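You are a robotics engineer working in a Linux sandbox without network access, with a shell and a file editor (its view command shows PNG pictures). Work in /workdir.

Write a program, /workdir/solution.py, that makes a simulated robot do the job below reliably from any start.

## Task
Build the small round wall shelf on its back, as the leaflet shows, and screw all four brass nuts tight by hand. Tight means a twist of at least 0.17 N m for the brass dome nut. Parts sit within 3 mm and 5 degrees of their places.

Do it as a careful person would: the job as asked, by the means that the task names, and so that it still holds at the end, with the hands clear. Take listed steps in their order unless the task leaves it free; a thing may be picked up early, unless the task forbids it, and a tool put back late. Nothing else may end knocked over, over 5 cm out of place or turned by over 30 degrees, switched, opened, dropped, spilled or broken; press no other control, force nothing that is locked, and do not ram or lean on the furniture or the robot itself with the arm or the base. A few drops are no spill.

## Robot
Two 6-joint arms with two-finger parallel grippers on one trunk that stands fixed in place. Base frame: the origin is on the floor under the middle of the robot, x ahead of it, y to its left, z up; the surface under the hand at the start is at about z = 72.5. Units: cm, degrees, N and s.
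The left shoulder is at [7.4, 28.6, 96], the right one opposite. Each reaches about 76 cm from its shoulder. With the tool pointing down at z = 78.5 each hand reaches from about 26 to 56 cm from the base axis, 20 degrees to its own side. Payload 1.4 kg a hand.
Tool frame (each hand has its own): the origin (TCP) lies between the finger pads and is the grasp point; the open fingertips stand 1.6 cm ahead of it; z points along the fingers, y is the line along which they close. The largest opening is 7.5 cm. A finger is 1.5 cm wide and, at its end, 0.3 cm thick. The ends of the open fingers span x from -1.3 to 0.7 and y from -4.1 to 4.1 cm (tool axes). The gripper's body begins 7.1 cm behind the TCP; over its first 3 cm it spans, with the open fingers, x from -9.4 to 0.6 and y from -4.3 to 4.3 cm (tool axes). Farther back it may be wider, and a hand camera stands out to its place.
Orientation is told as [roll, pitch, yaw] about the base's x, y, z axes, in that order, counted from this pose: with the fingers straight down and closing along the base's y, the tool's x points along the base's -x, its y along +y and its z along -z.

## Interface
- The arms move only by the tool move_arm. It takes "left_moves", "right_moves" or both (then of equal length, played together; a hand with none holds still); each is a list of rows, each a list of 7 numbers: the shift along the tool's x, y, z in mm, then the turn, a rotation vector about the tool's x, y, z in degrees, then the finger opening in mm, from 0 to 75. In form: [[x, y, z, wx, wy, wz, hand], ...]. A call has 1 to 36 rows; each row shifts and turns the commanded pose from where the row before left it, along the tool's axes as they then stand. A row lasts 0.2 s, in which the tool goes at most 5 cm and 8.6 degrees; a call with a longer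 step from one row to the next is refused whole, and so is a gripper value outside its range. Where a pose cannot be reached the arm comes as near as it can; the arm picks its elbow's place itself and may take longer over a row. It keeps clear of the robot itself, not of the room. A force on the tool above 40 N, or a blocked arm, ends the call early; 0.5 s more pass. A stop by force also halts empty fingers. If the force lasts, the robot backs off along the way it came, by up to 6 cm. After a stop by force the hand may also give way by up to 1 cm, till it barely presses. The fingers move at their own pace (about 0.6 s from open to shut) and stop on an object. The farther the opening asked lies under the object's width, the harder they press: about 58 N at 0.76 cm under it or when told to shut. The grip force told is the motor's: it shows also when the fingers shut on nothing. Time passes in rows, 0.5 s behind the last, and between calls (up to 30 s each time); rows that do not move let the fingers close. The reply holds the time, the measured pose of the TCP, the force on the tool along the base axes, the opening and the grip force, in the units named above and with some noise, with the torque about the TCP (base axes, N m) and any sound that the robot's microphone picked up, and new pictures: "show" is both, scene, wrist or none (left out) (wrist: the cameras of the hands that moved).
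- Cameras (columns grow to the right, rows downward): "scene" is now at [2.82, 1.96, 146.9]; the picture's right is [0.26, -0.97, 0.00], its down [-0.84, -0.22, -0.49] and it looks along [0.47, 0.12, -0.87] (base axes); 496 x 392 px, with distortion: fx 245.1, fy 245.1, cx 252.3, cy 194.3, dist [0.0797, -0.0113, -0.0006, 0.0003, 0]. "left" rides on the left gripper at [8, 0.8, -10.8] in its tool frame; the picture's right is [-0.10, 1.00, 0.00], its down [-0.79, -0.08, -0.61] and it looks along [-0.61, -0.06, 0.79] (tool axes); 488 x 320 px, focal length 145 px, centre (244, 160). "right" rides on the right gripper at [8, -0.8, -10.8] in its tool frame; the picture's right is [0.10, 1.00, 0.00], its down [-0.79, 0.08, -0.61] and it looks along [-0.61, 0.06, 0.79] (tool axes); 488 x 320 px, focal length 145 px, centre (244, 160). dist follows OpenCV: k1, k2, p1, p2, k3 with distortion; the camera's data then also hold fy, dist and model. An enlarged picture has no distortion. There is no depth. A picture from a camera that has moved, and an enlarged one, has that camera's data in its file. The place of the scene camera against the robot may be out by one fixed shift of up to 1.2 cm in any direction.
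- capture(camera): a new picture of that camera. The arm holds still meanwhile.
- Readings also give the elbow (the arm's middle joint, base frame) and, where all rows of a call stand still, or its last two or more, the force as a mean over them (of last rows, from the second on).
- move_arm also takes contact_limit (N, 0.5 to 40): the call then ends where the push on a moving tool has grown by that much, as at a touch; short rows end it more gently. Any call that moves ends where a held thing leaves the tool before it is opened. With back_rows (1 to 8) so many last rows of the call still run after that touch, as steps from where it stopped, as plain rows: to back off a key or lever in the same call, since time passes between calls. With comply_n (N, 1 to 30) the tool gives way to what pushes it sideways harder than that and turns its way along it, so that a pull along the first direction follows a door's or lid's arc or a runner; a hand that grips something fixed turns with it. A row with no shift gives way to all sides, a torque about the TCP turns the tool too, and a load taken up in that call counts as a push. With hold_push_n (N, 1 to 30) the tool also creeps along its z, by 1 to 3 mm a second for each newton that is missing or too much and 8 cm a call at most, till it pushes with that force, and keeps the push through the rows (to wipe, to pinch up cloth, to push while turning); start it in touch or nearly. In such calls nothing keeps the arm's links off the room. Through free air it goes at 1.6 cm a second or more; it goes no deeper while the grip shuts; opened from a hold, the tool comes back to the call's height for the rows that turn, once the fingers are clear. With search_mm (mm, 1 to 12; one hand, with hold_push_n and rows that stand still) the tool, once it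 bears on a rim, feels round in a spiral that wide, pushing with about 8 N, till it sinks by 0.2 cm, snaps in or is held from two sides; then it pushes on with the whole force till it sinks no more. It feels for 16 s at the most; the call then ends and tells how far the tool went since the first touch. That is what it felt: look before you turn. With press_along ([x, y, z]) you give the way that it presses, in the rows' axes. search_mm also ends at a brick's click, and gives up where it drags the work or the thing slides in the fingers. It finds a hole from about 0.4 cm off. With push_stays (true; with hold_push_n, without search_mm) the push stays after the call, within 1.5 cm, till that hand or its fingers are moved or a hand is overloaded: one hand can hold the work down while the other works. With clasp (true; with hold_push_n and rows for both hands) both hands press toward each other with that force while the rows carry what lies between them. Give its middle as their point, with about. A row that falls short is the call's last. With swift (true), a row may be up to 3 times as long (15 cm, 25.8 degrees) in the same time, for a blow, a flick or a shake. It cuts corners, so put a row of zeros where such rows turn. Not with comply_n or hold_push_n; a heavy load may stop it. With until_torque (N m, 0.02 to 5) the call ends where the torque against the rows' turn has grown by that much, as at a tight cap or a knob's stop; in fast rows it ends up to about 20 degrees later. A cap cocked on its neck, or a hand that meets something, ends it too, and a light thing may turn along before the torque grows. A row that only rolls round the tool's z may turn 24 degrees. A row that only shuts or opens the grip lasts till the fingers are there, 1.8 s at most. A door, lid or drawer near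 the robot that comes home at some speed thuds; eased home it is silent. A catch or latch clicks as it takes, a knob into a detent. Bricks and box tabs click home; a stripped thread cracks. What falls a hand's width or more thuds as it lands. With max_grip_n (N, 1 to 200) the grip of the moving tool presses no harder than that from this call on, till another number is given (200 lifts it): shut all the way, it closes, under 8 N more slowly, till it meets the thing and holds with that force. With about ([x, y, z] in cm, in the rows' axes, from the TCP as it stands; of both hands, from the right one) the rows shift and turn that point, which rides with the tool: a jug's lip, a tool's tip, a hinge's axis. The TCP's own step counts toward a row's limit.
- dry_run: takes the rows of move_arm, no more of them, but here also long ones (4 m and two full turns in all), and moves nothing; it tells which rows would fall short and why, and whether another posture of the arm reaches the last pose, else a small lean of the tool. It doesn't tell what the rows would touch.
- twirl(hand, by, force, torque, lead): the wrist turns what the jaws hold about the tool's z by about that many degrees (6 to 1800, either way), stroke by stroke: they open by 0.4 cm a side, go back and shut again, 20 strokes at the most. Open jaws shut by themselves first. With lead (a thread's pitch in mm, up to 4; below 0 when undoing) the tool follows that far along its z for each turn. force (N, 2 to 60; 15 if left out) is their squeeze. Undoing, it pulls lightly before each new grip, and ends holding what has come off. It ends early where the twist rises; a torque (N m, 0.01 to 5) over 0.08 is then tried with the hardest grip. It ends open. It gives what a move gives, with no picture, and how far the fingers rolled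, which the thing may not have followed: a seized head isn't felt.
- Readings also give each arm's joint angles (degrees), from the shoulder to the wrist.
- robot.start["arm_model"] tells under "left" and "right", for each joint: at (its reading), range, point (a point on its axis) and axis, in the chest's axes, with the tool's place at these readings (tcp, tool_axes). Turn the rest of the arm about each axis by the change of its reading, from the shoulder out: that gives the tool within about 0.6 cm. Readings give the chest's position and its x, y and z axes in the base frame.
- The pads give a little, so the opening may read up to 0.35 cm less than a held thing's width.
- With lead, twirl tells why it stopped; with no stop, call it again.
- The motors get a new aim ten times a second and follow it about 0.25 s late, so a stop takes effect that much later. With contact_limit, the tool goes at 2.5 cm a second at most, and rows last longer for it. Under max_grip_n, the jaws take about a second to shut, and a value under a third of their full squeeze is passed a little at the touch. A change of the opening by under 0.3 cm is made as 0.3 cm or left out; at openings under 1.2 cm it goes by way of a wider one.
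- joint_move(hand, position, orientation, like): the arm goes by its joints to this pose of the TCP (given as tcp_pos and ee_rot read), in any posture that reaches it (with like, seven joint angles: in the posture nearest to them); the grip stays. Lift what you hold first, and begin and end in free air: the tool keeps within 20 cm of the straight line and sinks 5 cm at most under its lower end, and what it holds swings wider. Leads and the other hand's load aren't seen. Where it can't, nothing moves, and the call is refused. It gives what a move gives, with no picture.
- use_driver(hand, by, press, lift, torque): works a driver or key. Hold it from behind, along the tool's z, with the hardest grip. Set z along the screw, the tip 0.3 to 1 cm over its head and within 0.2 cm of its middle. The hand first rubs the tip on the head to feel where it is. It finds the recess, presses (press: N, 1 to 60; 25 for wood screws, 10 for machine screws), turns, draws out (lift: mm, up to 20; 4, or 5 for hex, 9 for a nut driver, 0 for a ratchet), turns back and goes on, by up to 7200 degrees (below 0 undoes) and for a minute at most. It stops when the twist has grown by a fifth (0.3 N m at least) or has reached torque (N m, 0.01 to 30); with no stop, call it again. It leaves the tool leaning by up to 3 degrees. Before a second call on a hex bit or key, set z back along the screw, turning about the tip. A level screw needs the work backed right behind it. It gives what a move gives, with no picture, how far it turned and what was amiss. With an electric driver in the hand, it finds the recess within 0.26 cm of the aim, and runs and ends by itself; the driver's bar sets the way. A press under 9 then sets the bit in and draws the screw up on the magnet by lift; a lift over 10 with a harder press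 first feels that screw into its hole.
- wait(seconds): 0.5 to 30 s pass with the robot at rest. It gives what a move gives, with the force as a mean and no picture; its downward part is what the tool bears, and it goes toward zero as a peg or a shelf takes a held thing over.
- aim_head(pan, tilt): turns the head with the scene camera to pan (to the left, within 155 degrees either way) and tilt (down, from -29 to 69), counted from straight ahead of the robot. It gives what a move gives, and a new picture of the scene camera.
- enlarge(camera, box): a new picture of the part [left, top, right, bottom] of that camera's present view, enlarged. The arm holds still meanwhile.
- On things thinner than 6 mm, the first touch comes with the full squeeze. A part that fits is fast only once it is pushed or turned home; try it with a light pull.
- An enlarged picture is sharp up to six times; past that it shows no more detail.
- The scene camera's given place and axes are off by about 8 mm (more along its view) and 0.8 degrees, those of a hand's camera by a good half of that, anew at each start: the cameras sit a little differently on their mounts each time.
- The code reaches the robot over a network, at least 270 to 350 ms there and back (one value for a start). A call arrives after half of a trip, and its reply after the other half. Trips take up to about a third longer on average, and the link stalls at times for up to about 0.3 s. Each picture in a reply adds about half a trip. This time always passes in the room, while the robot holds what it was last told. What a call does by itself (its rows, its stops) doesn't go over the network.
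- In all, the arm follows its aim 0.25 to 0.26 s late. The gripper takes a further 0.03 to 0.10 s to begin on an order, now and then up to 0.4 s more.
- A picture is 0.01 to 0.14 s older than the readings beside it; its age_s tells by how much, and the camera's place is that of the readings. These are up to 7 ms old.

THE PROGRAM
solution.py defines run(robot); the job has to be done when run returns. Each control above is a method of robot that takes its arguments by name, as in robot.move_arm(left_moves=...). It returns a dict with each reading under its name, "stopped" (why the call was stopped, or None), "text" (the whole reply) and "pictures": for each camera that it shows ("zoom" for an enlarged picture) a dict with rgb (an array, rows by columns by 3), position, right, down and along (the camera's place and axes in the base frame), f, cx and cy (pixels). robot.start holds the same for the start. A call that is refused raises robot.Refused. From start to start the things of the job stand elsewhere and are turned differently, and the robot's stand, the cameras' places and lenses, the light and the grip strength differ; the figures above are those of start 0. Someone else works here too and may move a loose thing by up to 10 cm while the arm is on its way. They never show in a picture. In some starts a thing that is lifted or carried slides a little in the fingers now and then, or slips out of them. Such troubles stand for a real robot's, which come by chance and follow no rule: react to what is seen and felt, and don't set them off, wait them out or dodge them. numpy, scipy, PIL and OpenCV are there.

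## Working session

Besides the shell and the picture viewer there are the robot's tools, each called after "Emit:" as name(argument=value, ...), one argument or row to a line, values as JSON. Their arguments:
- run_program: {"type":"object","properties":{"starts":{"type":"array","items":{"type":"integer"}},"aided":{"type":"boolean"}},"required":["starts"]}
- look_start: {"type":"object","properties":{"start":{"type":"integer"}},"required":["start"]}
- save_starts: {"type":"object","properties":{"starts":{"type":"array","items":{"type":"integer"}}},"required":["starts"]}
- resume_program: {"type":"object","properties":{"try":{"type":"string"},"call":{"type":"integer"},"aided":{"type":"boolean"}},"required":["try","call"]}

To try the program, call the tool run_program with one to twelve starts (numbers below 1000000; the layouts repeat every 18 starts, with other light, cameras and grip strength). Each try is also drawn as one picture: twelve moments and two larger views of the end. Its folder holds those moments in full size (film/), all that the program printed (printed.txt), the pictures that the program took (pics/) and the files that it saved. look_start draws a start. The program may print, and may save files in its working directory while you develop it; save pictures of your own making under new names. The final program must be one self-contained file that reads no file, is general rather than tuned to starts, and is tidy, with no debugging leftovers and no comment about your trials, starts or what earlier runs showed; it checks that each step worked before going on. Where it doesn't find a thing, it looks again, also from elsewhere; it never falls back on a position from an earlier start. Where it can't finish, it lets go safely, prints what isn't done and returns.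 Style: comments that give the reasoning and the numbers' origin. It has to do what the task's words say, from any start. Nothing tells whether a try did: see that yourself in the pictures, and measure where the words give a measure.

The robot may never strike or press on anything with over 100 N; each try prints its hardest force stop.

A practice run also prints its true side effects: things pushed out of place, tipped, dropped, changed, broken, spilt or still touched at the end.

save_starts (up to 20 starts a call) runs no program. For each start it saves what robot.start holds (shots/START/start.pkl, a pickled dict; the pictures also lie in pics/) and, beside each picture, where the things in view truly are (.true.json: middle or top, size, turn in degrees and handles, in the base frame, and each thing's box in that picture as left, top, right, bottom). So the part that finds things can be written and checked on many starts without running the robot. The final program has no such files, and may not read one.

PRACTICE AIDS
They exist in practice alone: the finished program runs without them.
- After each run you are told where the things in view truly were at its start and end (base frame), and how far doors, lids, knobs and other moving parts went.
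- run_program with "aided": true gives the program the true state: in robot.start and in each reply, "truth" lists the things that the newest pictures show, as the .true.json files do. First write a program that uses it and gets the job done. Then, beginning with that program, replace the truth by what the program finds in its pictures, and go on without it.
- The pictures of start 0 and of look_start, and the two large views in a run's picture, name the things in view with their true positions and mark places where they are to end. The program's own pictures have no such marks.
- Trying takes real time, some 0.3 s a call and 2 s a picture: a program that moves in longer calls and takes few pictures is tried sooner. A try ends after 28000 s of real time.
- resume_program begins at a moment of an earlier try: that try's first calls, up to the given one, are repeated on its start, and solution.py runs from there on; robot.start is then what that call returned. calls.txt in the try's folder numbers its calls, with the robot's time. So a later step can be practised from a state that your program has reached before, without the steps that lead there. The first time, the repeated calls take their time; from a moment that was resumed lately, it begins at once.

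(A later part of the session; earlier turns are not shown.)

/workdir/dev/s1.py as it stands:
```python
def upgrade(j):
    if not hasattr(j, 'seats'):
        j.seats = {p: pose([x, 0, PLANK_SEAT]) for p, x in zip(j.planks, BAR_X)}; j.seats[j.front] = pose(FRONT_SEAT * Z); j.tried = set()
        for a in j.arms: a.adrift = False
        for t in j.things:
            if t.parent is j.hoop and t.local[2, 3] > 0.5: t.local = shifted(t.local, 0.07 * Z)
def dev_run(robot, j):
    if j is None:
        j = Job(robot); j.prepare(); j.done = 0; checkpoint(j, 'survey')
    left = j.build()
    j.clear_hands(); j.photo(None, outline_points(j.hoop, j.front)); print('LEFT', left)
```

```bash
cd /workdir && cat src/10_geometry.py
```

```text
"""Builds the small round wall shelf: two planks, four spacers, the front hoop, four nuts.

The holes are only 1.5 mm wider than the rods, while the arms are soft and their
readings are out by millimetres and degrees. So every fit is steered by sight:
edge models of the parts are fitted to enlarged pictures, which gives the parts'
places and the hands' true poses, and the joints are then nudged into line.

Units are cm and degrees. Poses are 4 x 4 matrices in the base frame. A twist is a
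shift (cm) and a turn (radians) about a pose's own origin, along the base's axes.
"""
import itertools

import cv2
import numpy as np
from scipy.spatial.transform import Rotation

X, Y, Z = np.eye(3)
DEG = np.pi / 180


class Trouble(Exception):
    """A step that cannot be finished."""


class Dropped(Trouble):
    """What a hand held has left it."""


def best_first(options, surcharge):
    """Yields (cost, option) pairs, cheapest first, working out the slow `surcharge` only as needed.

    An infinite surcharge rules an option out.
    """
    ready = []
    for cost, option in sorted(options, key=lambda pair: pair[0]):
        while ready and ready[0][0] <= cost:
            yield ready.pop(0)
        extra = surcharge(option)
        if extra < np.inf:
            ready = sorted([*ready, (cost + extra, option)], key=lambda pair: pair[0])
    yield from ready


def cheapest(options, surcharge):
    return next(best_first(options, surcharge), (np.inf, None))


# ---------------------------------------------------------------- poses

def unit(v):
    return v / np.maximum(np.linalg.norm(v, axis=-1, keepdims=True), 1e-9)


def turn(vector):
    """The rotation matrix of a rotation vector in radians."""
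    return cv2.Rodrigues(np.asarray(vector, float))[0]


def turn_vector(R):
    return Rotation.from_matrix(R).as_rotvec()


def pose(position=(0, 0, 0), R=np.eye(3)):
    T = np.eye(4)
    T[:3, :3], T[:3, 3] = R, position
    return T


def inverse(T):
    return pose(-T[:3, :3].T @ T[:3, 3], T[:3, :3].T)


def apply(T, points):
    return np.asarray(points, float) @ T[:3, :3].T + T[:3, 3]


def twisted(T, twist):
    return pose(T[:3, 3] + twist[:3], turn(twist[3:]) @ T[:3, :3])


def twist_between(start, end):
    return np.r_[end[:3, 3] - start[:3, 3], turn_vector(end[:3, :3] @ start[:3, :3].T)]


def shifted(T, shift):
    return pose(T[:3, 3] + shift, T[:3, :3])


def heading(T):
    """The direction of a pose's x axis seen from above, in degrees."""
    return np.arctan2(T[1, 0], T[0, 0]) / DEG


def wrapped(degrees):
    return (degrees + 180) % 360 - 180


def upright(position, yaw=0.0):
    return pose(position, turn(Z * yaw * DEG))


def spread(shift, angle):
    """The covariance of a twist with these deviations (cm, degrees; one or three of each)."""
    return np.diag(np.r_[np.ones(3) * shift, np.ones(3) * angle * DEG] ** 2)


def sliding(shift, angle):
    """The covariance of a thing that may slide and turn on its level support."""
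    return spread([shift, shift, 1e-3], [1e-3, 1e-3, angle])


FINGERS_DOWN = np.diag([-1.0, 1.0, -1.0])


def hand_axes(yaw, lean):
    """Tool axes with the fingers leaning `lean` degrees from straight down toward `yaw`.

    The lean is about the closing line, so the pads stay upright and so does what they hold.
    """
    return turn(Z * yaw * DEG) @ turn(-Y * lean * DEG) @ FINGERS_DOWN


# ---------------------------------------------------------------- the parts' shapes
# Sizes as measured in pictures from many sides. A part's origin is the middle of its underside.

RING_OUTER, RING_INNER, HOOP_THICK = 15.44, 14.59, 0.82
BAR_X, BAR_HALF = (5.0, -7.0), 0.76             # the long bar and the short bar
ROD_Y, ROD_RADIUS, ROD_TOP = (11.2, 9.4), 0.29, 13.6
HOLE_RADIUS = 0.375
PLANK_HALF, PLANK_THICK, PLANK_HIGH = (13.1, 11.9), 1.39, 10.0
SPACER_RADIUS, SPACER_HIGH, SPACER_BORE = 0.805, 1.0, 0.355
NUT_RADIUS, NUT_SIDE, NUT_HIGH = 1.24, 1.24, 1.7
BOARD_HALF, BOARD_THICK = (17.0, 47.0), 0.9
BOARD_OFFSET = 4.0                              # from the back hoop's middle to the board's, toward the front hoop
FRONT_HOOP_REST = 1.77                          # height of the blocks under the front hoop
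# The blocks on the board, as (x, y, half length, half width, height): they hold the planks and bear the front hoop.
BLOCKS = ([(x, y + gap, 1.2, 0.5, 2.18) for x in (-6, 6) for y in (-25, -31.5) for gap in (-1.3, 1.3)]
          + [(x, y, 1.15, 1.15, FRONT_HOOP_REST) for x in BAR_X for y in (24, 36)])
# Edges are rounded, so parts touch up to 1 mm outside their outlines. These are the heights, as
# pictures give them, at which a part rests on its seat and at which it meets a rod's tip.
PLANK_SEAT, SPACER_SEAT, FRONT_SEAT, NUT_SEAT = np.cumsum([0.97, PLANK_HIGH, SPACER_HIGH, HOOP_THICK])
ROD_TIP = ROD_TOP + 0.1
PLANK_WEIGHT, HOOP_WEIGHT = (1.7, 1.55), 1.7    # N, from how far the wrist sags under each
TABLE_Z = 72.5                                  # from the robot's description
RODS = [(bar, side) for bar in (0, 1) for side in (-1, 1)]


def rod_foot(rod):
    bar, side = rod
    return np.array([BAR_X[bar], side * ROD_Y[bar], 0.0])


SAMPLE = 0.2    # spacing of the points along a modelled edge


def straight_edge(a, b, face_1, face_2, trim=0.12):
    """Edge points as rows of (point, tangent, one face's normal, the other's).

    A normal's length is its face's width: a face too thin to resolve blurs the edge.
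    """
    a, b = np.asarray(a, float), np.asarray(b, float)
    length = np.linalg.norm(b - a)
    along = np.linspace(trim, length - trim, max(2, int(length / SAMPLE)))
    points = a + along[:, None] * unit(b - a)
    return np.stack(np.broadcast_arrays(points, unit(b - a), face_1, face_2), 1)


def round_edge(centre, radius, face_1, face_2):
    """A level circular edge; each face's normal is given as (outward, upward)."""
    count = max(28, int(2 * np.pi * radius / SAMPLE))
    angle = (np.arange(count) + 0.5) * 2 * np.pi / count
    out = np.stack([np.cos(angle), np.sin(angle), 0 * angle], 1)
    return np.stack([centre + radius * out, np.cross(Z, out),
                     face_1[0] * out + face_1[1] * Z, face_2[0] * out + face_2[1] * Z], 1)


def box_edges(low, high):
    size, edges = np.subtract(high, low), []
    for k in range(3):
        i, j = (k + 1) % 3, (k + 2) % 3
        for side_i in (0, 1):
            for side_j in (0, 1):
                a = low + np.eye(3)[i] * size[i] * side_i + np.eye(3)[j] * size[j] * side_j
                edges.append(straight_edge(a, a + np.eye(3)[k] * size[k],
                                           np.eye(3)[i] * (2 * side_i - 1) * size[j],
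                                           np.eye(3)[j] * (2 * side_j - 1) * size[i]))
    return edges


def box_solid(low, high, inset=0.03):
    """A convex solid as planes (A, b) with A p <= b inside; the inset spares its own edges."""
    return np.r_[np.eye(3), -np.eye(3)], np.r_[high, np.negative(low)] - inset


def post_solid(foot, radius, height):
    angle = np.arange(12) * np.pi / 6
    A = np.r_[np.stack([np.cos(angle), np.sin(angle), 0 * angle], 1), [Z, -Z]]
    return A, A @ foot + np.r_[np.full(12, 0.93 * radius), height - 0.03, -0.03]


def placed(solid, T):
    A = solid[0] @ T[:3, :3].T
    return A, solid[1] + A @ T[:3, 3]


class Shape:
    """Fixed edges, the solids that hide things, upright cylinders (foot, radius, height) and the holes' mouths."""

    def __init__(self, edges, solids=(), posts=(), holes=((0, 0, 0),), ring=False):
        self.edges, self.solids, self.posts, self.holes, self.ring = np.concatenate(edges), solids, posts, holes, ring

    def edges_from(self, eye):
        """All edges as seen from a point: a cylinder's outline moves with the eye."""
        edges = [self.edges]
        for foot, radius, height in self.posts:
            to_eye = (eye - foot) * [1, 1, 0]
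            near = min(radius / max(np.linalg.norm(to_eye), 1e-3), 1.0)
            to_eye = unit(to_eye)
            for side in (-1, 1):
                a = foot + radius * (near * to_eye + side * np.sqrt(1 - near ** 2) * np.cross(Z, to_eye))
                edges.append(straight_edge(a, a + height * Z, 4 * radius * to_eye, -to_eye))
        return np.concatenate(edges)


def hoop_shape(holes):
    wide, edges, solids = RING_OUTER - RING_INNER, [], []
    for z, up in ((HOOP_THICK, wide), (0, -wide)):
        edges.append(round_edge(z * Z, RING_OUTER, (0, up), (HOOP_THICK, 0)))
        inner = round_edge(z * Z, RING_INNER, (0, up), (-HOOP_THICK, 0))
        edges.append(inner[np.abs(inner[:, 0, :1] - BAR_X).min(1) > BAR_HALF + 0.2])
    for x in BAR_X:
        half = np.sqrt(RING_INNER ** 2 - (abs(x) + BAR_HALF) ** 2)
        low, high = np.array([x - BAR_HALF, -half, 0]), np.array([x + BAR_HALF, half, HOOP_THICK])
        edges += box_edges(low, high)[4:8]      # the four that run along the bar
        solids.append(box_solid(low, high))
    if holes:
        edges += [round_edge(rod_foot(rod) + HOOP_THICK * Z, HOLE_RADIUS, (0, 1), (0, 1)) for rod in RODS]
    return Shape(edges, solids, holes=[rod_foot(rod) for rod in RODS], ring=True)


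def rod_shape(rod):
    foot = rod_foot(rod) + HOOP_THICK * Z
    height = ROD_TOP - HOOP_THICK
    return Shape([round_edge(foot + (height - 0.06) * Z, ROD_RADIUS - 0.03, (0, 1), (0, 1))],
                 [post_solid(foot, ROD_RADIUS, height - 0.06)], [(foot, ROD_RADIUS, height)])


def plank_shape(bar):
    """The plank runs along its own y, as it does on the hoop."""
    high = np.array([PLANK_THICK / 2, PLANK_HALF[bar], PLANK_HIGH])
    low = high * [-1, -1, 0]
    holes = [side * ROD_Y[bar] * Y for side in (-1, 1)]
    rims = [round_edge(hole + PLANK_HIGH * Z, HOLE_RADIUS, (0, 1), (0, 1)) for hole in holes]
    return Shape(box_edges(low, high) + rims, [box_solid(low, high)], holes=holes)


def spacer_shape():
    wall, foot, edges = SPACER_RADIUS - SPACER_BORE, np.zeros(3), []
    for centre, up in ((SPACER_HIGH * Z, 1), (foot, -1)):
        edges += [round_edge(centre, SPACER_RADIUS, (0, up * wall), (SPACER_HIGH, 0)),
                  round_edge(centre, SPACER_BORE, (0, up), (0, up))]
    return Shape(edges, [post_solid(foot, SPACER_RADIUS, SPACER_HIGH)], [(foot, SPACER_RADIUS, SPACER_HIGH)])


def nut_shape():
    """The nut's twelve flats are taken as round; its dome only hides things."""
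    foot = np.zeros(3)
    return Shape([round_edge(NUT_SIDE * Z, NUT_RADIUS, (0.3, 0.95), (NUT_SIDE, 0)),
                  round_edge(foot, NUT_RADIUS, (0, -1), (NUT_SIDE, 0))],
                 [post_solid(foot, NUT_RADIUS, NUT_SIDE), post_solid(foot, 0.8, NUT_HIGH - 0.08)],
                 [(foot, NUT_RADIUS, NUT_SIDE)])


# The small parts: shape, radius and height of the side that the fingers hold.
SMALL = {"spacer": (spacer_shape(), SPACER_RADIUS, SPACER_HIGH), "nut": (nut_shape(), NUT_RADIUS, NUT_SIDE)}


def blocks_shape():
    corners = [(np.array([x - dx, y - dy, 0]), np.array([x + dx, y + dy, height])) for x, y, dx, dy, height in BLOCKS]
    return Shape([edge for box in corners for edge in box_edges(*box)], [box_solid(*box) for box in corners])


def board_shape():
    """The job board; its origin is the middle of its top face."""
    high = np.r_[BOARD_HALF, 0.0]
    return Shape(box_edges(-high - BOARD_THICK * Z, high), [box_solid(-high - BOARD_THICK * Z, high)])


# A finger's outline as its hand camera sees it: (tool x, distance out from the pad, tool z).
FINGER = np.array([[0.6, 0, 1.65], [-0.44, 0, 1.68], [-1.68, 0, 0.4], [-3.7, 0.08, -2.8],
                   [0.6, 0.3, 1.57], [0.58, 0.78, -1.04], [0.56, 2.16, -4.3]])
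FINGER_LINES = ((0, 1), (1, 2), (2, 3), (4, 5), (5, 6), (0, 4))
FINGERTIP = 1.65    # how far the fingers reach past the TCP


def fingers_shape(width):
    corners = [(FINGER + Y * width / 2) * [1, side, 1] for side in (-1, 1)]
    toward_camera = np.array([3.0, 0, -4.0])
    return Shape([straight_edge(c[a], c[b], toward_camera, toward_camera, 0.08)
                  for c in corners for a, b in FINGER_LINES])


def gripper_solids(width):
    """The fingers, the gripper's body and its motor, a little oversize, in the tool's frame."""
    solids = [box_solid([-9.6, -6.6, -11.5], [0.9, 6.6, -6.0]), box_solid([-8, -3.6, -22], [-0.8, 3.6, -11])]
    for side in (-1, 1):
        for z_low, z_high, thick, flare in ((-1.0, 1.85, 0.95, 0.18), (-7.0, -1.0, 0.95, 0.43)):
            A = np.array([X, Z, -Z, -side * Y, [0, side, flare], [-1, 0, 0.62]])
            solids.append((A, np.array([0.72, z_high, -z_low, 0.06 - width / 2,
                                        width / 2 + thick - flare, 2.05])))
    return solids


TIP_POINTS = 16     # so many of the gripper's points belong to the fingers' ends, and come first


def gripper_points(width, camera):
    """Points over the outside of the fingers, the gripper and its camera, in the tool's frame."""
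    tip = [[0.6, 0.3, 1.65], [-0.45, 0.3, 1.65], [0.6, 0, 1.65], [-0.45, 0, 1.65], [0.6, 0.55, 0.3],
           [-1.7, 0.55, 0.4], [0.6, 0.8, -1], [-2.6, 0.8, -1]]
    root = [[0.6, 1.5, -2.7], [-3.7, 1.5, -2.8], [0.6, 2.2, -4.3], [-3, 2.2, -4.3], [-6, 2.2, -4.3],
            [0.6, 2.2, -6], [-4, 2.2, -6], [-8.5, 2.2, -6]]
    fingers = [(np.array(part) + Y * width / 2) * [1, side, 1] for part in (tip, root) for side in (-1, 1)]
    body = [[x, y, z] for x in (-9.4, -7, -4.4, -2, 0.6) for y in np.linspace(-5, 5, 9) for z in (-7.1, -9, -11)]
    motor = [[-4.4 + 3.6 * np.cos(a), 3.6 * np.sin(a), z] for a in np.arange(8) * np.pi / 4 for z in (-14, -19, -24)]
    cube = [apply(camera, [x, y, z]) for x in (-1.4, 0, 1.4) for y in (-1.4, 0, 1.4) for z in (-2.6, -1.2, 0.2)]
    return np.concatenate([*fingers, body, motor, cube])


def clearance(points, solids):
    """How far the nearest of the points is from the nearest of the solids (never overrated)."""
    return min((points @ A.T - b).max(1).min() for A, b in solids)


# The plate that carries both arms, as the head camera shows it.
PLATE = box_solid([-20, -42, 86], [15.8, 42, 89.5])
```

```bash
cd /workdir && cat src/20_vision.py; cat dev/build.py; ls dev
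```

```text
# ---------------------------------------------------------------- seeing

class Frame:
    """A pose that pictures can improve, and the shape that sits there, if any.

    It rides on `parent`; `cov` is the covariance of its twist along the parent's axes.
    """

    def __init__(self, local, cov=None, parent=None, shape=None):
        self.local, self.cov, self.parent, self.shape = local, cov, parent, shape

    @property
    def T(self):
        return self.local if self.parent is None else self.parent.T @ self.local

    def solids(self):
        return [placed(solid, self.T) for solid in self.shape.solids]

    def rides_on(self, frame):
        return self is frame or (self.parent is not None and self.parent.rides_on(frame))

    def attach(self, parent, cov):
        """From now on it rides on another frame (or none), from where it is."""
        T = self.T
        self.local, self.cov, self.parent = T if parent is None else inverse(parent.T) @ T, cov, parent


class SmallPart(Frame):
    """A spacer or a nut; `merit` tells how surely it was seen."""

    def __init__(self, kind, T, cov=None, merit=1.0):
        super().__init__(T, cov, shape=SMALL[kind][0])
        self.kind, self.merit, (self.radius, self.height) = kind, merit, SMALL[kind][1:]

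    @property
    def centre(self):
        return apply(self.T, self.height / 2 * Z)

    def tilt(self, axis=None):
        """How many degrees its axis is from upright; a spacer is the same either way up."""
        up = (self.T[:3, 2] if axis is None else axis)[2]
        return np.arccos(np.clip(abs(up) if self.kind == "spacer" else up, -1, 1)) / DEG


def camera_pose(data):
    axes = np.array([data["right"], data["down"], data["along"]], float).T
    return pose(data["position"], Rotation.from_matrix(axes).as_matrix())


class Picture:
    """An undistorted picture; `blockers` are the robot's parts that hide things in it."""

    def __init__(self, data, camera, blockers=()):
        self.image = data["rgb"].astype(np.float32)
        self.size = np.array(self.image.shape[1::-1])
        self.f, self.centre = data["f"], np.array([data["cx"], data["cy"]]) - 0.5
        self.camera, self.blockers, self.only = camera, list(blockers), None

    @property
    def T(self):
        return self.camera.T

    def project(self, points):
        p = apply(inverse(self.T), points)
        return self.f * p[..., :2] / np.maximum(p[..., 2:], 1e-3) + self.centre

    def slope(self, points):
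        """How each point's pixel moves when the point does: 2 x 3 a point."""
        R = self.T[:3, :3]
        p = apply(inverse(self.T), points)
        return self.f / p[:, 2, None, None] * (R.T[:2] - (p[:, :2] / p[:, 2:])[:, :, None] * R[:, 2])

    def on_level(self, pixel, z):
        """The point at height z that shows at this pixel."""
        ray = self.T[:3, :3] @ np.r_[(np.asarray(pixel) - self.centre) / self.f, 1.0]
        return self.T[:3, 3] + ray * (z - self.T[2, 3]) / ray[2]

    def covers(self, points):
        pixels = self.project(points)
        return ((pixels > 0) & (pixels < self.size - 1)).all(-1)

    def hides(self, points, things):
        """Which points lie behind the robot or behind one of these things."""
        solids = self.blockers + [solid for thing in things for solid in thing.solids()]
        return hidden(self.T[:3, 3], points, solids, [thing.T for thing in things if thing.shape.ring])

    def sample(self, pixels, image=None):
        pixels = np.asarray(pixels, np.float32)
        return cv2.remap(self.image if image is None else image, pixels[..., 0], pixels[..., 1],
                         cv2.INTER_LINEAR, borderMode=cv2.BORDER_REPLICATE)

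    def edge_field(self, blur):
        """Edge strength by direction (as a doubled angle), less its wider mean so that grain counts little."""
        smooth = cv2.GaussianBlur(self.image, (0, 0), 0.8)
        gx, gy = cv2.Sobel(smooth, -1, 1, 0) / 8, cv2.Sobel(smooth, -1, 0, 1) / 8
        xx, xy, yy = (gx * gx).mean(2), (gx * gy).mean(2), (gy * gy).mean(2)
        strength = np.sqrt(xx + yy) + 1e-3
        field = np.dstack([xx - yy, 2 * xy]) / (strength * (strength + 8))[..., None]
        return cv2.GaussianBlur(field, (0, 0), blur) - 0.6 * cv2.GaussianBlur(field, (0, 0), 3 * blur + 2)

    def nearest_edges(self, pixels, normals, reach):
        """For each point, how far along its normal the likeliest edge lies, and how strong it is."""
        steps = np.arange(-reach - 3, reach + 3.01, 0.5)
        line = pixels[:, None] + steps[:, None] * normals[:, None]
        beside = normals[:, None, ::-1] * [1, -1]
        profile = sum(self.sample(line + k * beside) for k in (-1, 0, 1)) / 3
        taps = np.arange(-5, 6) * 0.5
        kernel = taps * np.exp(-taps ** 2)
        slope = cv2.filter2D(profile, -1, (kernel / (kernel @ taps))[None].astype(np.float32))
        strength, steps = np.sqrt((slope[:, 5:-5] ** 2).mean(2)), steps[6:-6]
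        left, middle, right = strength[:, :-2], strength[:, 1:-1], strength[:, 2:]
        peaks = (middle >= left) & (middle > right) & (middle > 2.5)
        merit = peaks * np.sqrt(middle) * np.exp(-2 * (steps / reach) ** 2)
        best = np.arange(len(pixels)), merit.argmax(1)
        a, b, c = left[best], middle[best], right[best]
        return steps[best[1]] + 0.25 * (a - c) / np.minimum(a - 2 * b + c, -1e-6), b * peaks[best]


def hidden(eye, points, solids, rings):
    """Which points a solid or a hoop's ring hides from the eye."""
    rays, out = points - eye, np.zeros(len(points), bool)
    for A, b in solids:
        speed = rays @ A.T
        with np.errstate(divide="ignore", invalid="ignore"):
            meets = (b - A @ eye) / speed
        out |= np.where(speed < 0, meets, 0).max(1).clip(0) < np.where(speed >= 0, meets, 1).min(1).clip(max=1)
    for T in rings:
        start, rays = apply(inverse(T), eye), (points - eye) @ T[:3, :3]
        for z in (0.1, HOOP_THICK - 0.1):
            share = (z - start[2]) / np.where(abs(rays[:, 2]) < 1e-6, 1e-6, rays[:, 2])
            radius = np.linalg.norm(start[:2] + share[:, None] * rays[:, :2], axis=1)
            out |= (share > 0) & (share < 0.998) & (radius > RING_INNER + 0.02) & (radius < RING_OUTER - 0.02)
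    return out


class Outline:
    """The edge points of one body that one picture should show."""

    def __init__(self, picture, body, others):
        self.picture, self.body = picture, body
        eye = apply(inverse(body.T), picture.T[:3, 3])
        edges = body.shape.edges_from(eye)
        points = apply(body.T, edges[:, 0])
        depth = apply(inverse(picture.T), points)[:, 2].clip(1e-3)
        pixels = picture.project(points)
        view = unit(eye - edges[:, 0])
        facing = np.einsum("nfk,nk->nf", unit(edges[:, 2:]), view)
        widths = np.einsum("nfk,nk->nf", edges[:, 2:], view) * (picture.f / depth)[:, None]
        # Edges under 4 px apart run together; points closer than 3 px tell nothing new.
        weight = np.where(widths > 0.7, widths / 4, 1).min(1).clip(0.15, 1) ** 2 * (widths.max(1) / 3).clip(0, 1)
        spaced = np.arange(len(edges)) * 0.618 % 1 < SAMPLE * picture.f / depth / 3
        keep = np.flatnonzero(spaced & (facing.max(1) > 0.1) & (depth > 2)
                              & (pixels > 4).all(1) & (pixels < picture.size - 5).all(1))
        keep = keep[~picture.hides(points[keep], others)]
        self.edges, self.weight = edges[keep], weight[keep]

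    def place(self):
        """The points in the base frame, their pixels and the edge's normal in the picture."""
        points = apply(self.body.T, self.edges[:, 0])
        along = np.einsum("nij,nj->ni", self.picture.slope(points), self.edges[:, 1] @ self.body.T[:3, :3].T)
        return points, self.picture.project(points), unit(along)[:, ::-1] * [1, -1]

    def jacobian(self, points, free):
        """How the pixels move with the twists of the free frames."""
        slope = self.picture.slope(points)
        J = np.zeros((len(points), 2, 6 * len(free)))
        for k, frame in enumerate(free):
            sign = self.body.rides_on(frame) - self.picture.camera.rides_on(frame)
            if sign:
                axes = sign * (np.eye(3) if frame.parent is None else frame.parent.T[:3, :3])
                lever = (points - frame.T[:3, 3])[:, None]
                J[:, :, 6 * k:6 * k + 6] = np.concatenate([slope @ axes, np.cross(lever, slope) @ axes], 2)
        return J


def outlines(pictures, bodies, others=()):
    found = [Outline(picture, body, [*bodies, *others]) for picture in pictures for body in bodies
             if picture.only in (None, body)]
    return [outline for outline in found if len(outline.edges) > 2]


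def joint_covariance(frames):
    cov = np.zeros((6 * len(frames),) * 2)
    for k, frame in enumerate(frames):
        cov[6 * k:6 * k + 6, 6 * k:6 * k + 6] = frame.cov
    return cov


def coarse_fit(pictures, bodies, free, others):
    """Draws poses from the frames' uncertainty and closes in on those that lie best on edges."""
    seen = outlines(pictures, bodies, others)
    if not seen:
        return
    stride = 1 + sum(len(o.edges) for o in seen) // 600
    views = []
    for picture in pictures:
        parts = []
        for outline in (o for o in seen if o.picture is picture):
            points, pixels, n = (a[::stride] for a in outline.place())
            direction = np.stack([n[:, 0] ** 2 - n[:, 1] ** 2, 2 * n[:, 0] * n[:, 1]], 1)
            parts.append((pixels, outline.jacobian(points, free), direction))
        if parts:
            views.append((picture, *map(np.concatenate, zip(*parts))))
    random = np.random.default_rng(0)
    mean, cov = np.zeros(6 * len(free)), joint_covariance(free)
    prior = np.linalg.inv(cov)
    for _ in range(9):
        twists = mean + random.standard_normal((900, len(mean))) @ np.linalg.cholesky(cov).T
        score, widest = 0, 0
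        for picture, pixels, J, direction in views:
            moves = (twists @ J.reshape(-1, len(mean)).T).reshape(len(twists), -1, 2)
            scatter = moves.std(0).mean()
            widest = max(widest, scatter)
            field = picture.edge_field(np.clip(scatter / 4, 1.0, 5.0))
            score = score + np.einsum("cnk,nk->c", picture.sample(pixels + moves, field), direction)
        score -= 0.01 * np.ptp(score) * np.einsum("ci,ij,cj->c", twists, prior, twists) / 2
        best = twists[np.argsort(-score)[:30]]
        mean, cov = best[:10].mean(0), 0.7 * np.cov(best.T) + 0.12 * cov
        if widest < 1.5:
            break
    for k, frame in enumerate(free):
        frame.local = twisted(frame.local, mean[6 * k:6 * k + 6])


def fit(pictures, bodies, free, others=(), coarse=True):
    """Moves the free frames till the bodies' edges lie on the pictures' edges.

    `others` only hide things. Returns for each body the share of its edge points
    that found an edge within a pixel, and how many points there were.
    """
    starts, prior = [frame.local for frame in free], np.linalg.inv(joint_covariance(free))
    if coarse and free:
        coarse_fit(pictures, bodies, free, others)
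    information, seen = prior, []
    for number, reach in enumerate((5, 3.5, 2.5, 2, 2) if free else (2,)):
        if number in (0, 2):
            seen = outlines(pictures, bodies, others)
        for outline in seen:
            _, pixels, normals = outline.place()
            offset, outline.strength = outline.picture.nearest_edges(pixels, normals, reach)
            outline.found = pixels + offset[:, None] * normals
        for _ in range(3 if free else 0):
            information = prior.copy()
            pull = prior @ np.concatenate([twist_between(f.local, T) for f, T in zip(free, starts)])
            for outline in seen:
                points, pixels, normals = outline.place()
                J = np.einsum("ni,nij->nj", normals, outline.jacobian(points, free))
                miss = ((outline.found - pixels) * normals).sum(1)
                # Neighbouring points err alike, so each counts as if it were 1.4 px uncertain.
                weight = 0.5 * outline.weight * (outline.strength / 15).clip(0, 1)
                weight /= 1 + (miss / (0.25 * reach)) ** 2
                information += J.T @ (J * weight[:, None])
                pull += J.T @ (miss * weight)
            step = np.linalg.solve(information, pull)
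            for k, frame in enumerate(free):
                frame.local = twisted(frame.local, step[6 * k:6 * k + 6])
    cov = np.linalg.inv(information)
    for k, frame in enumerate(free):
        frame.cov = cov[6 * k:6 * k + 6, 6 * k:6 * k + 6]
    hits = {body: [] for body in bodies}
    for outline in seen:
        _, pixels, normals = outline.place()
        miss = ((outline.found - pixels) * normals).sum(1)
        hits[outline.body].extend((abs(miss) < 1) & (outline.strength > 3.5))
    return {body: (np.mean(hit) if hit else 0.0, len(hit)) for body, hit in hits.items()}


def support(result, bodies):
    """The share of the edge points of these bodies that a fit found."""
    return sum(result[b][0] * result[b][1] for b in bodies) / max(sum(result[b][1] for b in bodies), 1)


def search_level(picture, shape, z, centre, half, yaws, count=1):
    """The best poses of a shape standing at height z within `half` (x, y) of a centre."""
    field = picture.edge_field(max(1.0, 0.4 * picture.f / np.linalg.norm(picture.T[:3, 3] - np.r_[centre, z])))
    grid = np.stack(np.meshgrid(np.arange(-half[0], half[0], 0.7), np.arange(-half[1], half[1], 0.7), [0]), -1)
    grid, found = grid.reshape(-1, 3), []
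    for yaw in yaws:
        body = Frame(upright(np.r_[centre, z], yaw), shape=shape)
        outline = Outline(picture, body, [body])
        if len(outline.edges) < 10:
            continue
        points, _, n = (a[::1 + len(outline.edges) // 130] for a in outline.place())
        direction = np.stack([n[:, 0] ** 2 - n[:, 1] ** 2, 2 * n[:, 0] * n[:, 1]], 1)
        pixels = picture.project(points + grid[:, None])
        inside = ((pixels > 0) & (pixels < picture.size - 1)).all(2)
        score = (np.einsum("cnk,nk->cn", picture.sample(pixels, field), direction) * inside).mean(1)
        found += [(score[k], shifted(body.T, grid[k])) for k in np.argsort(-score)[:60]]
    best = []
    for _, T in sorted(found, key=lambda item: -item[0]):
        if all(np.linalg.norm(T[:3, 3] - other[:3, 3]) > 4 for other in best):
            best.append(T)
    return best[:count]


def colour_spots(picture, board, things):
    """White and brass-coloured patches of a small part's size on and round the board.

    The picture is laid flat as if seen from above; the grey board gives the white balance.
    Returns (merit, kind, point), best first.
    """
    cell, (half_x, half_y) = 0.15, np.add(BOARD_HALF, 12)
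    grid = np.stack(np.meshgrid(np.arange(-half_x, half_x, cell), np.arange(-half_y, half_y, cell), [0.8]), -1)[:, :, 0]
    points = apply(board, grid)
    inside = picture.covers(points) & (unit(picture.T[:3, 3] - points)[..., 2] > 0.4)
    on_board = inside & (abs(grid[..., :2]) < BOARD_HALF).all(2)
    if not on_board.any():
        return []
    top = picture.sample(picture.project(points).clip(-1, 1000))
    plain = top[on_board & (np.ptp(top, axis=2) < 0.3 * top.max(2))]
    if len(plain) > 100:
        top *= np.median(plain.mean(1, keepdims=True) / plain.clip(1), 0)
    light = top.min(2)
    ground = cv2.medianBlur(light.clip(0, 255).astype(np.uint8), 41)
    red, green, blue = np.moveaxis(top, 2, 0)
    warmth = (red - blue) / (red + blue + 10)
    masks = {"spacer": (light > np.minimum(1.35 * ground + 15, 0.5 * ground + 115)) & (abs(warmth) < 0.1),
             "nut": (warmth > 0.15) & (green < red) & (green > 0.35 * red + 0.65 * blue)}
    offsets = np.hypot(*np.mgrid[-20:21, -20:21]) * cell
    rays = np.exp(1j * np.arange(16) * np.pi / 8)[:, None] * np.arange(1, 2.6, 0.1) / cell
    spots = []
    for kind, mask in masks.items():
        mask &= inside
        mask[mask] = ~(picture.hides(points[mask], things) | picture.hides(points[mask] - 0.7 * Z, things))
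        radius, mask = SMALL[kind][1], mask.astype(np.float32)
        disc, rim = offsets < radius, abs(offsets - radius - 1.1) < 0.35
        merit = cv2.filter2D(mask, -1, disc / disc.sum() - 1.5 * rim / rim.sum())
        signal = light if kind == "spacer" else mask
        middle = cv2.filter2D(signal, -1, disc / disc.sum())
        for _ in range(12):
            best = np.unravel_index(merit.argmax(), merit.shape)
            if merit[best] < 0.45:
                break
            # A part stands out on all sides; glare beside a shadow, or a stripe, does not.
            around = picture.sample(np.dstack([best[1] + radius * rays.real, best[0] + radius * rays.imag]), signal)
            if around.min(1).max() < 0.85 * middle[best]:
                spots.append((merit[best], kind, points[best]))
            cv2.circle(merit, best[::-1], int(1.7 * radius / cell), 0, -1)
    # A nut's highlights are white too.
    nuts = [point for _, kind, point in spots if kind == "nut"]
    spots = [spot for spot in spots if spot[1] == "nut" or all(np.linalg.norm(spot[2] - nut) > 1.4 for nut in nuts)]
    return sorted(spots, key=lambda spot: -spot[0])


def view_box(data, T, points, margin):
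    """The box of a camera's plain picture that holds these points with a margin (cm) round them."""
    p = apply(inverse(T), points)
    p[:, 2] = p[:, 2].clip(2)
    flat = p[:, :2] / p[:, 2:]
    k = data.get("dist", (0, 0))
    radius = (flat ** 2).sum(1, keepdims=True).clip(max=3)
    pixels = data["f"] * flat * (1 + k[0] * radius + k[1] * radius ** 2) + [data["cx"], data["cy"]]
    size = np.array(data["rgb"].shape[1::-1], float)
    pad = margin * data["f"] / p[:, 2:]
    low, high = (pixels - pad).min(0).clip(0, size), (pixels + pad).max(0).clip(0, size)
    half = size / 2 * np.clip(((high - low) / size).max(), 1 / 6, 1)    # sharp up to six times
    middle = np.clip((low + high) / 2, half, size - half)
    return [int(round(v)) for v in (*(middle - half), *(middle + half))]
"""build.py [script.py [checkpoint.pkl]] : dev build;  build.py final : the clean program"""
import sys,glob,base64,zlib,re
src=''.join(open(f).read() for f in sorted(glob.glob('/workdir/src/*.py')))
if sys.argv[1]=='final':
    src=''.join(l for l in src.splitlines(True) if not l.rstrip().endswith('#D'))
else:
    src+=open('/workdir/dev/harness.py').read()+open(sys.argv[1]).read()
    if len(sys.argv)>2: src+='\n_CK=%r\n'%['/workdir/'+f for f in sys.argv[2:]]
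compile(src,'solution.py','exec');open('/workdir/solution.py','w').write(src)
arm0.py
base.py
bias.py
build.py
cal.pkl
cal.py
cal2.py
cal3.py
calls.py
col.py
drift.py
fing.py
fits.py
g.pkl
geo.py
geo2.py
geo3.py
geo4.py
harness.py
kin.py
lib.py
m.png
m2.png
mock.py
mont.py
n.sh
p1.py
pm.py
reach.py
refit.py
s1.py
s2.py
t1.py
t_gauge.py
t_link.py
t_plan.py
t_spots.py
t_st.py
t_tilt.py
t_tilt2.py
tw.py
vis0.py
zs.py
```

```bash
cd /workdir && cat dev/harness.py; cat dev/mock.py; cat dev/tw.py dev/calls.py; cat /tmp/sub.py
```

```text
# ======== DEV HARNESS
import pickle as _pk, time as _time, io as _io, os as _os, traceback as _tb, base64 as _b64, zlib as _zl
np.set_printoptions(precision=2, suppress=True, linewidth=200)
class _P(_pk.Pickler):
    def persistent_id(s, o):
        if isinstance(o, _Robot): return 'robot'
        if isinstance(o, type) and globals().get(o.__name__) is o and o.__module__ == Frame.__module__: return 'class:' + o.__name__
    def reducer_override(s, o):
        if type(o).__module__ == Frame.__module__ and not isinstance(o, type) and hasattr(o, '__dict__') and not callable(o):
            d = dict(o.__dict__)
            if isinstance(o, Picture): d['image'] = cv2.imencode('.png', o.image.astype(np.uint8))[1]
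            return object.__new__, (type(o),), d
        return NotImplemented
class _U(_pk.Unpickler):
    robot = None
    def persistent_load(s, k): return s.robot if k == 'robot' else globals()[k[6:]]
def _dumps(o):
    b = _io.BytesIO(); _P(b, 4).dump(o); return b.getvalue()
def _loads(b, robot=None):
    u = _U(_io.BytesIO(b)); u.robot = robot; return u.load()
def _thaw(p):
    if p.image.ndim < 3: p.image = cv2.imdecode(p.image, 1).astype(np.float32)
    return p
def _overlay(pictures, bodies, others, before=None):
    ims = []
    for p in pictures:
        im = cv2.resize(p.image.astype(np.uint8)[..., ::-1], None, fx=2, fy=2, interpolation=cv2.INTER_CUBIC)
        for o in outlines([p], bodies, others):
            _, px, n = o.place(); off, st = p.nearest_edges(px, n, 2)
            for u, d, s in zip(px, off, st):
                cv2.circle(im, (int(round((u[0] * 2 + .5) * 4)), int(round((u[1] * 2 + .5) * 4))), 4, (0, 255, 0) if abs(d) < 1 and s > 3.5 else (0, 0, 255), -1, cv2.LINE_AA, 2)
        ims.append(np.pad(im, ((0, 784 - im.shape[0]), (0, 0), (0, 0))))
    return np.hstack(ims)
class _Robot:
    def __init__(s, r, calls=0):
        s.r = r; s.start = r.start; s.Refused = r.Refused; s.calls = calls; s.t = r.start.get('t', 0); s.truth = r.start.get('truth'); s.log = open('calls.log', 'a'); s.last = r.start
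    def __getattr__(s, k):
        f = getattr(s.r, k)
        def g(**a):
            s.calls += 1; r = f(**a); s.t = r.get('t', s.t)
            if 't' in r: s.last = r
            if r.get('truth'): s.truth = r['truth']
            s.log.write('#%d %s %s\n%s\n' % (s.calls, k, {x: (len(v) if 'moves' in x else v) for x, v in a.items()}, r['text'])); s.log.flush()
            return r
        return g
_T0 = _time.time(); _R = None; _nfit = [0]; _fit = fit; _SAVE = True
def note(*a):
    with open('notes.txt', 'a') as f: print('[%d %.0fs %.0f]' % (_R.calls, _R.t, _time.time() - _T0) if _R else '', *a, file=f)
def fit(pictures, bodies, free, others=(), coarse=True):
    if not _SAVE: return _fit(pictures, bodies, free, others, coarse)
    _nfit[0] += 1; name = 'fit%04d_%03d' % (_R.calls if _R else 0, _nfit[0])
    open(name + '.pkl', 'wb').write(_dumps((pictures, bodies, free, list(others), coarse)))
    before = [f.local for f in free]; t = _time.process_time()
    r = _fit(pictures, bodies, free, others, coarse)
    note(name, '%.1fs' % (_time.process_time() - t), ' '.join('%.2f/%d' % r[b] for b in bodies if r[b][1]), '|', *[twist_between(b, f.local) / [1, 1, 1, DEG, DEG, DEG] for b, f in zip(before, free)][:3])
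    cv2.imwrite(name + '.jpg', _overlay(pictures, bodies, others), [1, 85])
    return r
_photo = Cell.photo
def _photo2(self, *a, **k):
    p = _photo(self, *a, **k); open('pic%04d.pkl' % _R.calls, 'wb').write(_dumps(p)); return p
Cell.photo = _photo2
def dlog(a, path, way, cmd, free):
    if _R: _pk.dump((a.side, path[0], path[-1], way, cmd, a.q, a.load_torque(a.q), a.load, free, path[max(0, len(path) - 5)]), open('follow.pkl', 'ab'))
def checkpoint(job, name):
    open('ck%04d.pkl' % _R.calls, 'wb').write(_dumps((job, _R.calls))); note('CHECKPOINT', name)
def truth(word):
    t = _R.truth or []
    return [(x['centre'], x['yaw'], x['tilt']) for x in (t['things'] if isinstance(t, dict) else t) if word in x['name']]
_CK = None
def run(robot):
    global _R
    _R = _Robot(robot); job = None
    if _CK:
        def dist(c): return sum(abs(a.q - np.array(robot.start[a.side + '_joint angles'])[a.JOINTS]).sum() for a in c[0].arms)
        job, _R.calls = min((_loads(open(f, 'rb').read(), _R) for f in _CK), key=dist); note('RESUMED %.2f' % dist((job, 0)))
        if 'upgrade' in globals(): upgrade(job)
    try: dev_run(_R, job)
    except Exception: print(_tb.format_exc()); note(_tb.format_exc())
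"""mock.py RUNDIR : the whole job with ideal joints and no pictures"""
exec(open('/workdir/dev/lib.py').read())
import json,time,faulthandler; faulthandler.dump_traceback_later(int(os.environ.get("TO",400)),exit=True)
d='/workdir/runs/'+sys.argv[1]; lay=int(d.split('start')[1])%18
j,_=load(sorted(glob.glob(d+'/ck*.pkl'))[0])
exec(open('/workdir/dev/s1.py').read()); upgrade(j)
V=sys.argv[2].split(',') if len(sys.argv)>2 else ['direct','relay','TROUBLE','stances','PRESS ','grip ']
def note(*a):
    if any((str(a[0])+' ').startswith(v) for v in V): print('  ',*a)
def checkpoint(j,n): print(n,'%.0fs'%(time.time()-T0))
T0=time.time()
class R:
    class Refused(Exception): pass
j.robot=R()
parts={}
for f in glob.glob('/workdir/shots/%d/pics/*.true.json'%lay):
    for x in json.load(open(f))['things']:
        k='nut' if 'nut' in x['name'] else 'spacer' if 'spacer' in x['name'] else None
        if k:
            Rm=turn(Z*(180 if 20<x['tilt']<60 else x['yaw'])*DEG)@turn(Y*x['tilt']*DEG); p=SmallPart(k,pose(np.array(x['centre'])-(0.85 if k=='nut' else .5)*Rm[:,2],Rm),spread(.1,1)); parts[tuple(x['centre'])]=p
j.loose=list(parts.values())
for k in ('nut','spacer'):
    n=0
    while sum(p.kind==k for p in j.loose)<4: j.loose.append(SmallPart(k,pose(apply(j.board.T,[-6+4*n,-42-3*(k=='nut'),0])),spread(.1,1))); n+=1
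S={'w':1.0,'min':99}
def play(a,commands,**o):
    for c in commands:
        if a.camera_room(c)<7 and not o.get('free')==False: S['min']=min(S['min'],a.camera_room(c))
    a.command=commands[-1]; a.q=commands[-1]-a.load_torque(a.q)/STIFFNESS-a.bias
    a.width=a.opening if a.opening>0 else (a.held_width if a.held is not None else S['w']); a.moment=np.zeros(3); a.update_tool()
    sp=S.get('sp')
    if sp and a.opening==0 and sp.turned>2100:
        a.moment[2]=0.5
        if 'until_torque' in o: a.adrift=True; return False
    return True
Arm.play=play
def jump(a,q): a.q=a.command=q; a.adrift=False; a.bias=np.zeros(6); a.update_tool()
Arm.jump=jump
_g=Arm.grip
def grip(a,part,width,*r): S['w']=width; return _g(a,part,width,*r)
Arm.grip=grip
_s=Spanner.shut
def shut(s): S['sp']=s; S['w']=2.3; _s(s)
Spanner.shut=shut
Cell.photo=lambda *a,**k:None
Cell.look=lambda *a,**k:True
Cell.note_loose=lambda *a,**k:None
Cell.find_again=lambda s:None
Cell.identify=lambda s,p,g:(setattr(g,'cov',spread(.1,1)),g)[1]
N={'n':0}
def gauge(s,arm):
    if arm.held is None:
        N['n']+=1
        s.front.parent=None; s.front.local=s.hoop.T@twisted(s.seats[s.front],np.array([0,0,.5,.02,.01,0])*max(0,1-N['n']/6))
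Fitter.gauge_front=gauge
j.done=0
print('LEFT',j.build(),'least camera room',S['min']); j.clear_hands()
import sys,re,glob,numpy as np
for d in sorted(glob.glob('/workdir/runs/%s'%sys.argv[1])):
    tw=[]; sz=None; lean=''; n=0
    for l in open(d+'/notes.txt'):
        m=re.match(r'\[(\d+) (\d+)s \d+\] +(\S+)',l)
        if not m: continue
        k=m.group(3); p=l.split()
        if k=='direct': lean=p[8]
        if k=='settle': s=np.array(l.split('[')[2].rstrip(']\n').split(),float)
        if k=='TWIST':
            if not tw: s0=s; fr=p[8]
            tw.append('%s:%s/%s'%(p[4],p[6],p[10][-2:] if len(p[10])==4 else p[10][-1]+'0'))
        if k=='NUT' and tw:
            r=re.search(r'turned (\S+) yaw (\S+) gap (\S+) w (\S+) hand off \[(.*?)\] hoop \[(.*?)\]',l)
            print(d[-2:],m.group(1),'l'+lean,'t'+r.group(1),'fr',fr,'off',(-s0[:3]).round(2),' '.join(tw),'| z',r.group(5).split()[2],'hoop',r.group(6).split()[2]); tw=[]
import sys,re
d,a,b,side=sys.argv[1],int(sys.argv[2]),int(sys.argv[3]),sys.argv[4]
for blk in re.split(r'^#',open('/workdir/runs/%s/calls.log'%d).read(),flags=re.M)[1:]:
    n=int(blk.split()[0])
    if a<=n<=b and 'move_arm' in blk.split('\n')[0]:
        g=lambda k:re.search(side+'_'+k+r': (.*)',blk)[1].replace(' ','')
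        print(n,re.sub(r"move_arm|'\w+_moves': |[{}']",'',blk.split('\n')[0].split(' ',1)[1]),g('tcp_pos'),g('ee_rot'),'F',g('wrist_force'),g('width'),g('joint angles') if len(sys.argv)>5 else '')
def sub(f, a, b, n=1):
    s=open(f).read(); assert s.count(a)>=1, (f,a); assert n==0 or s.count(a)==n, (f,a,s.count(a)); open(f,'w').write(s.replace(a,b))
def between(f, a, b, new):
    s=open(f).read(); i=s.index(a); k=s.index(b,i) if b else len(s); open(f,'w').write(s[:i]+new+s[k:])
```

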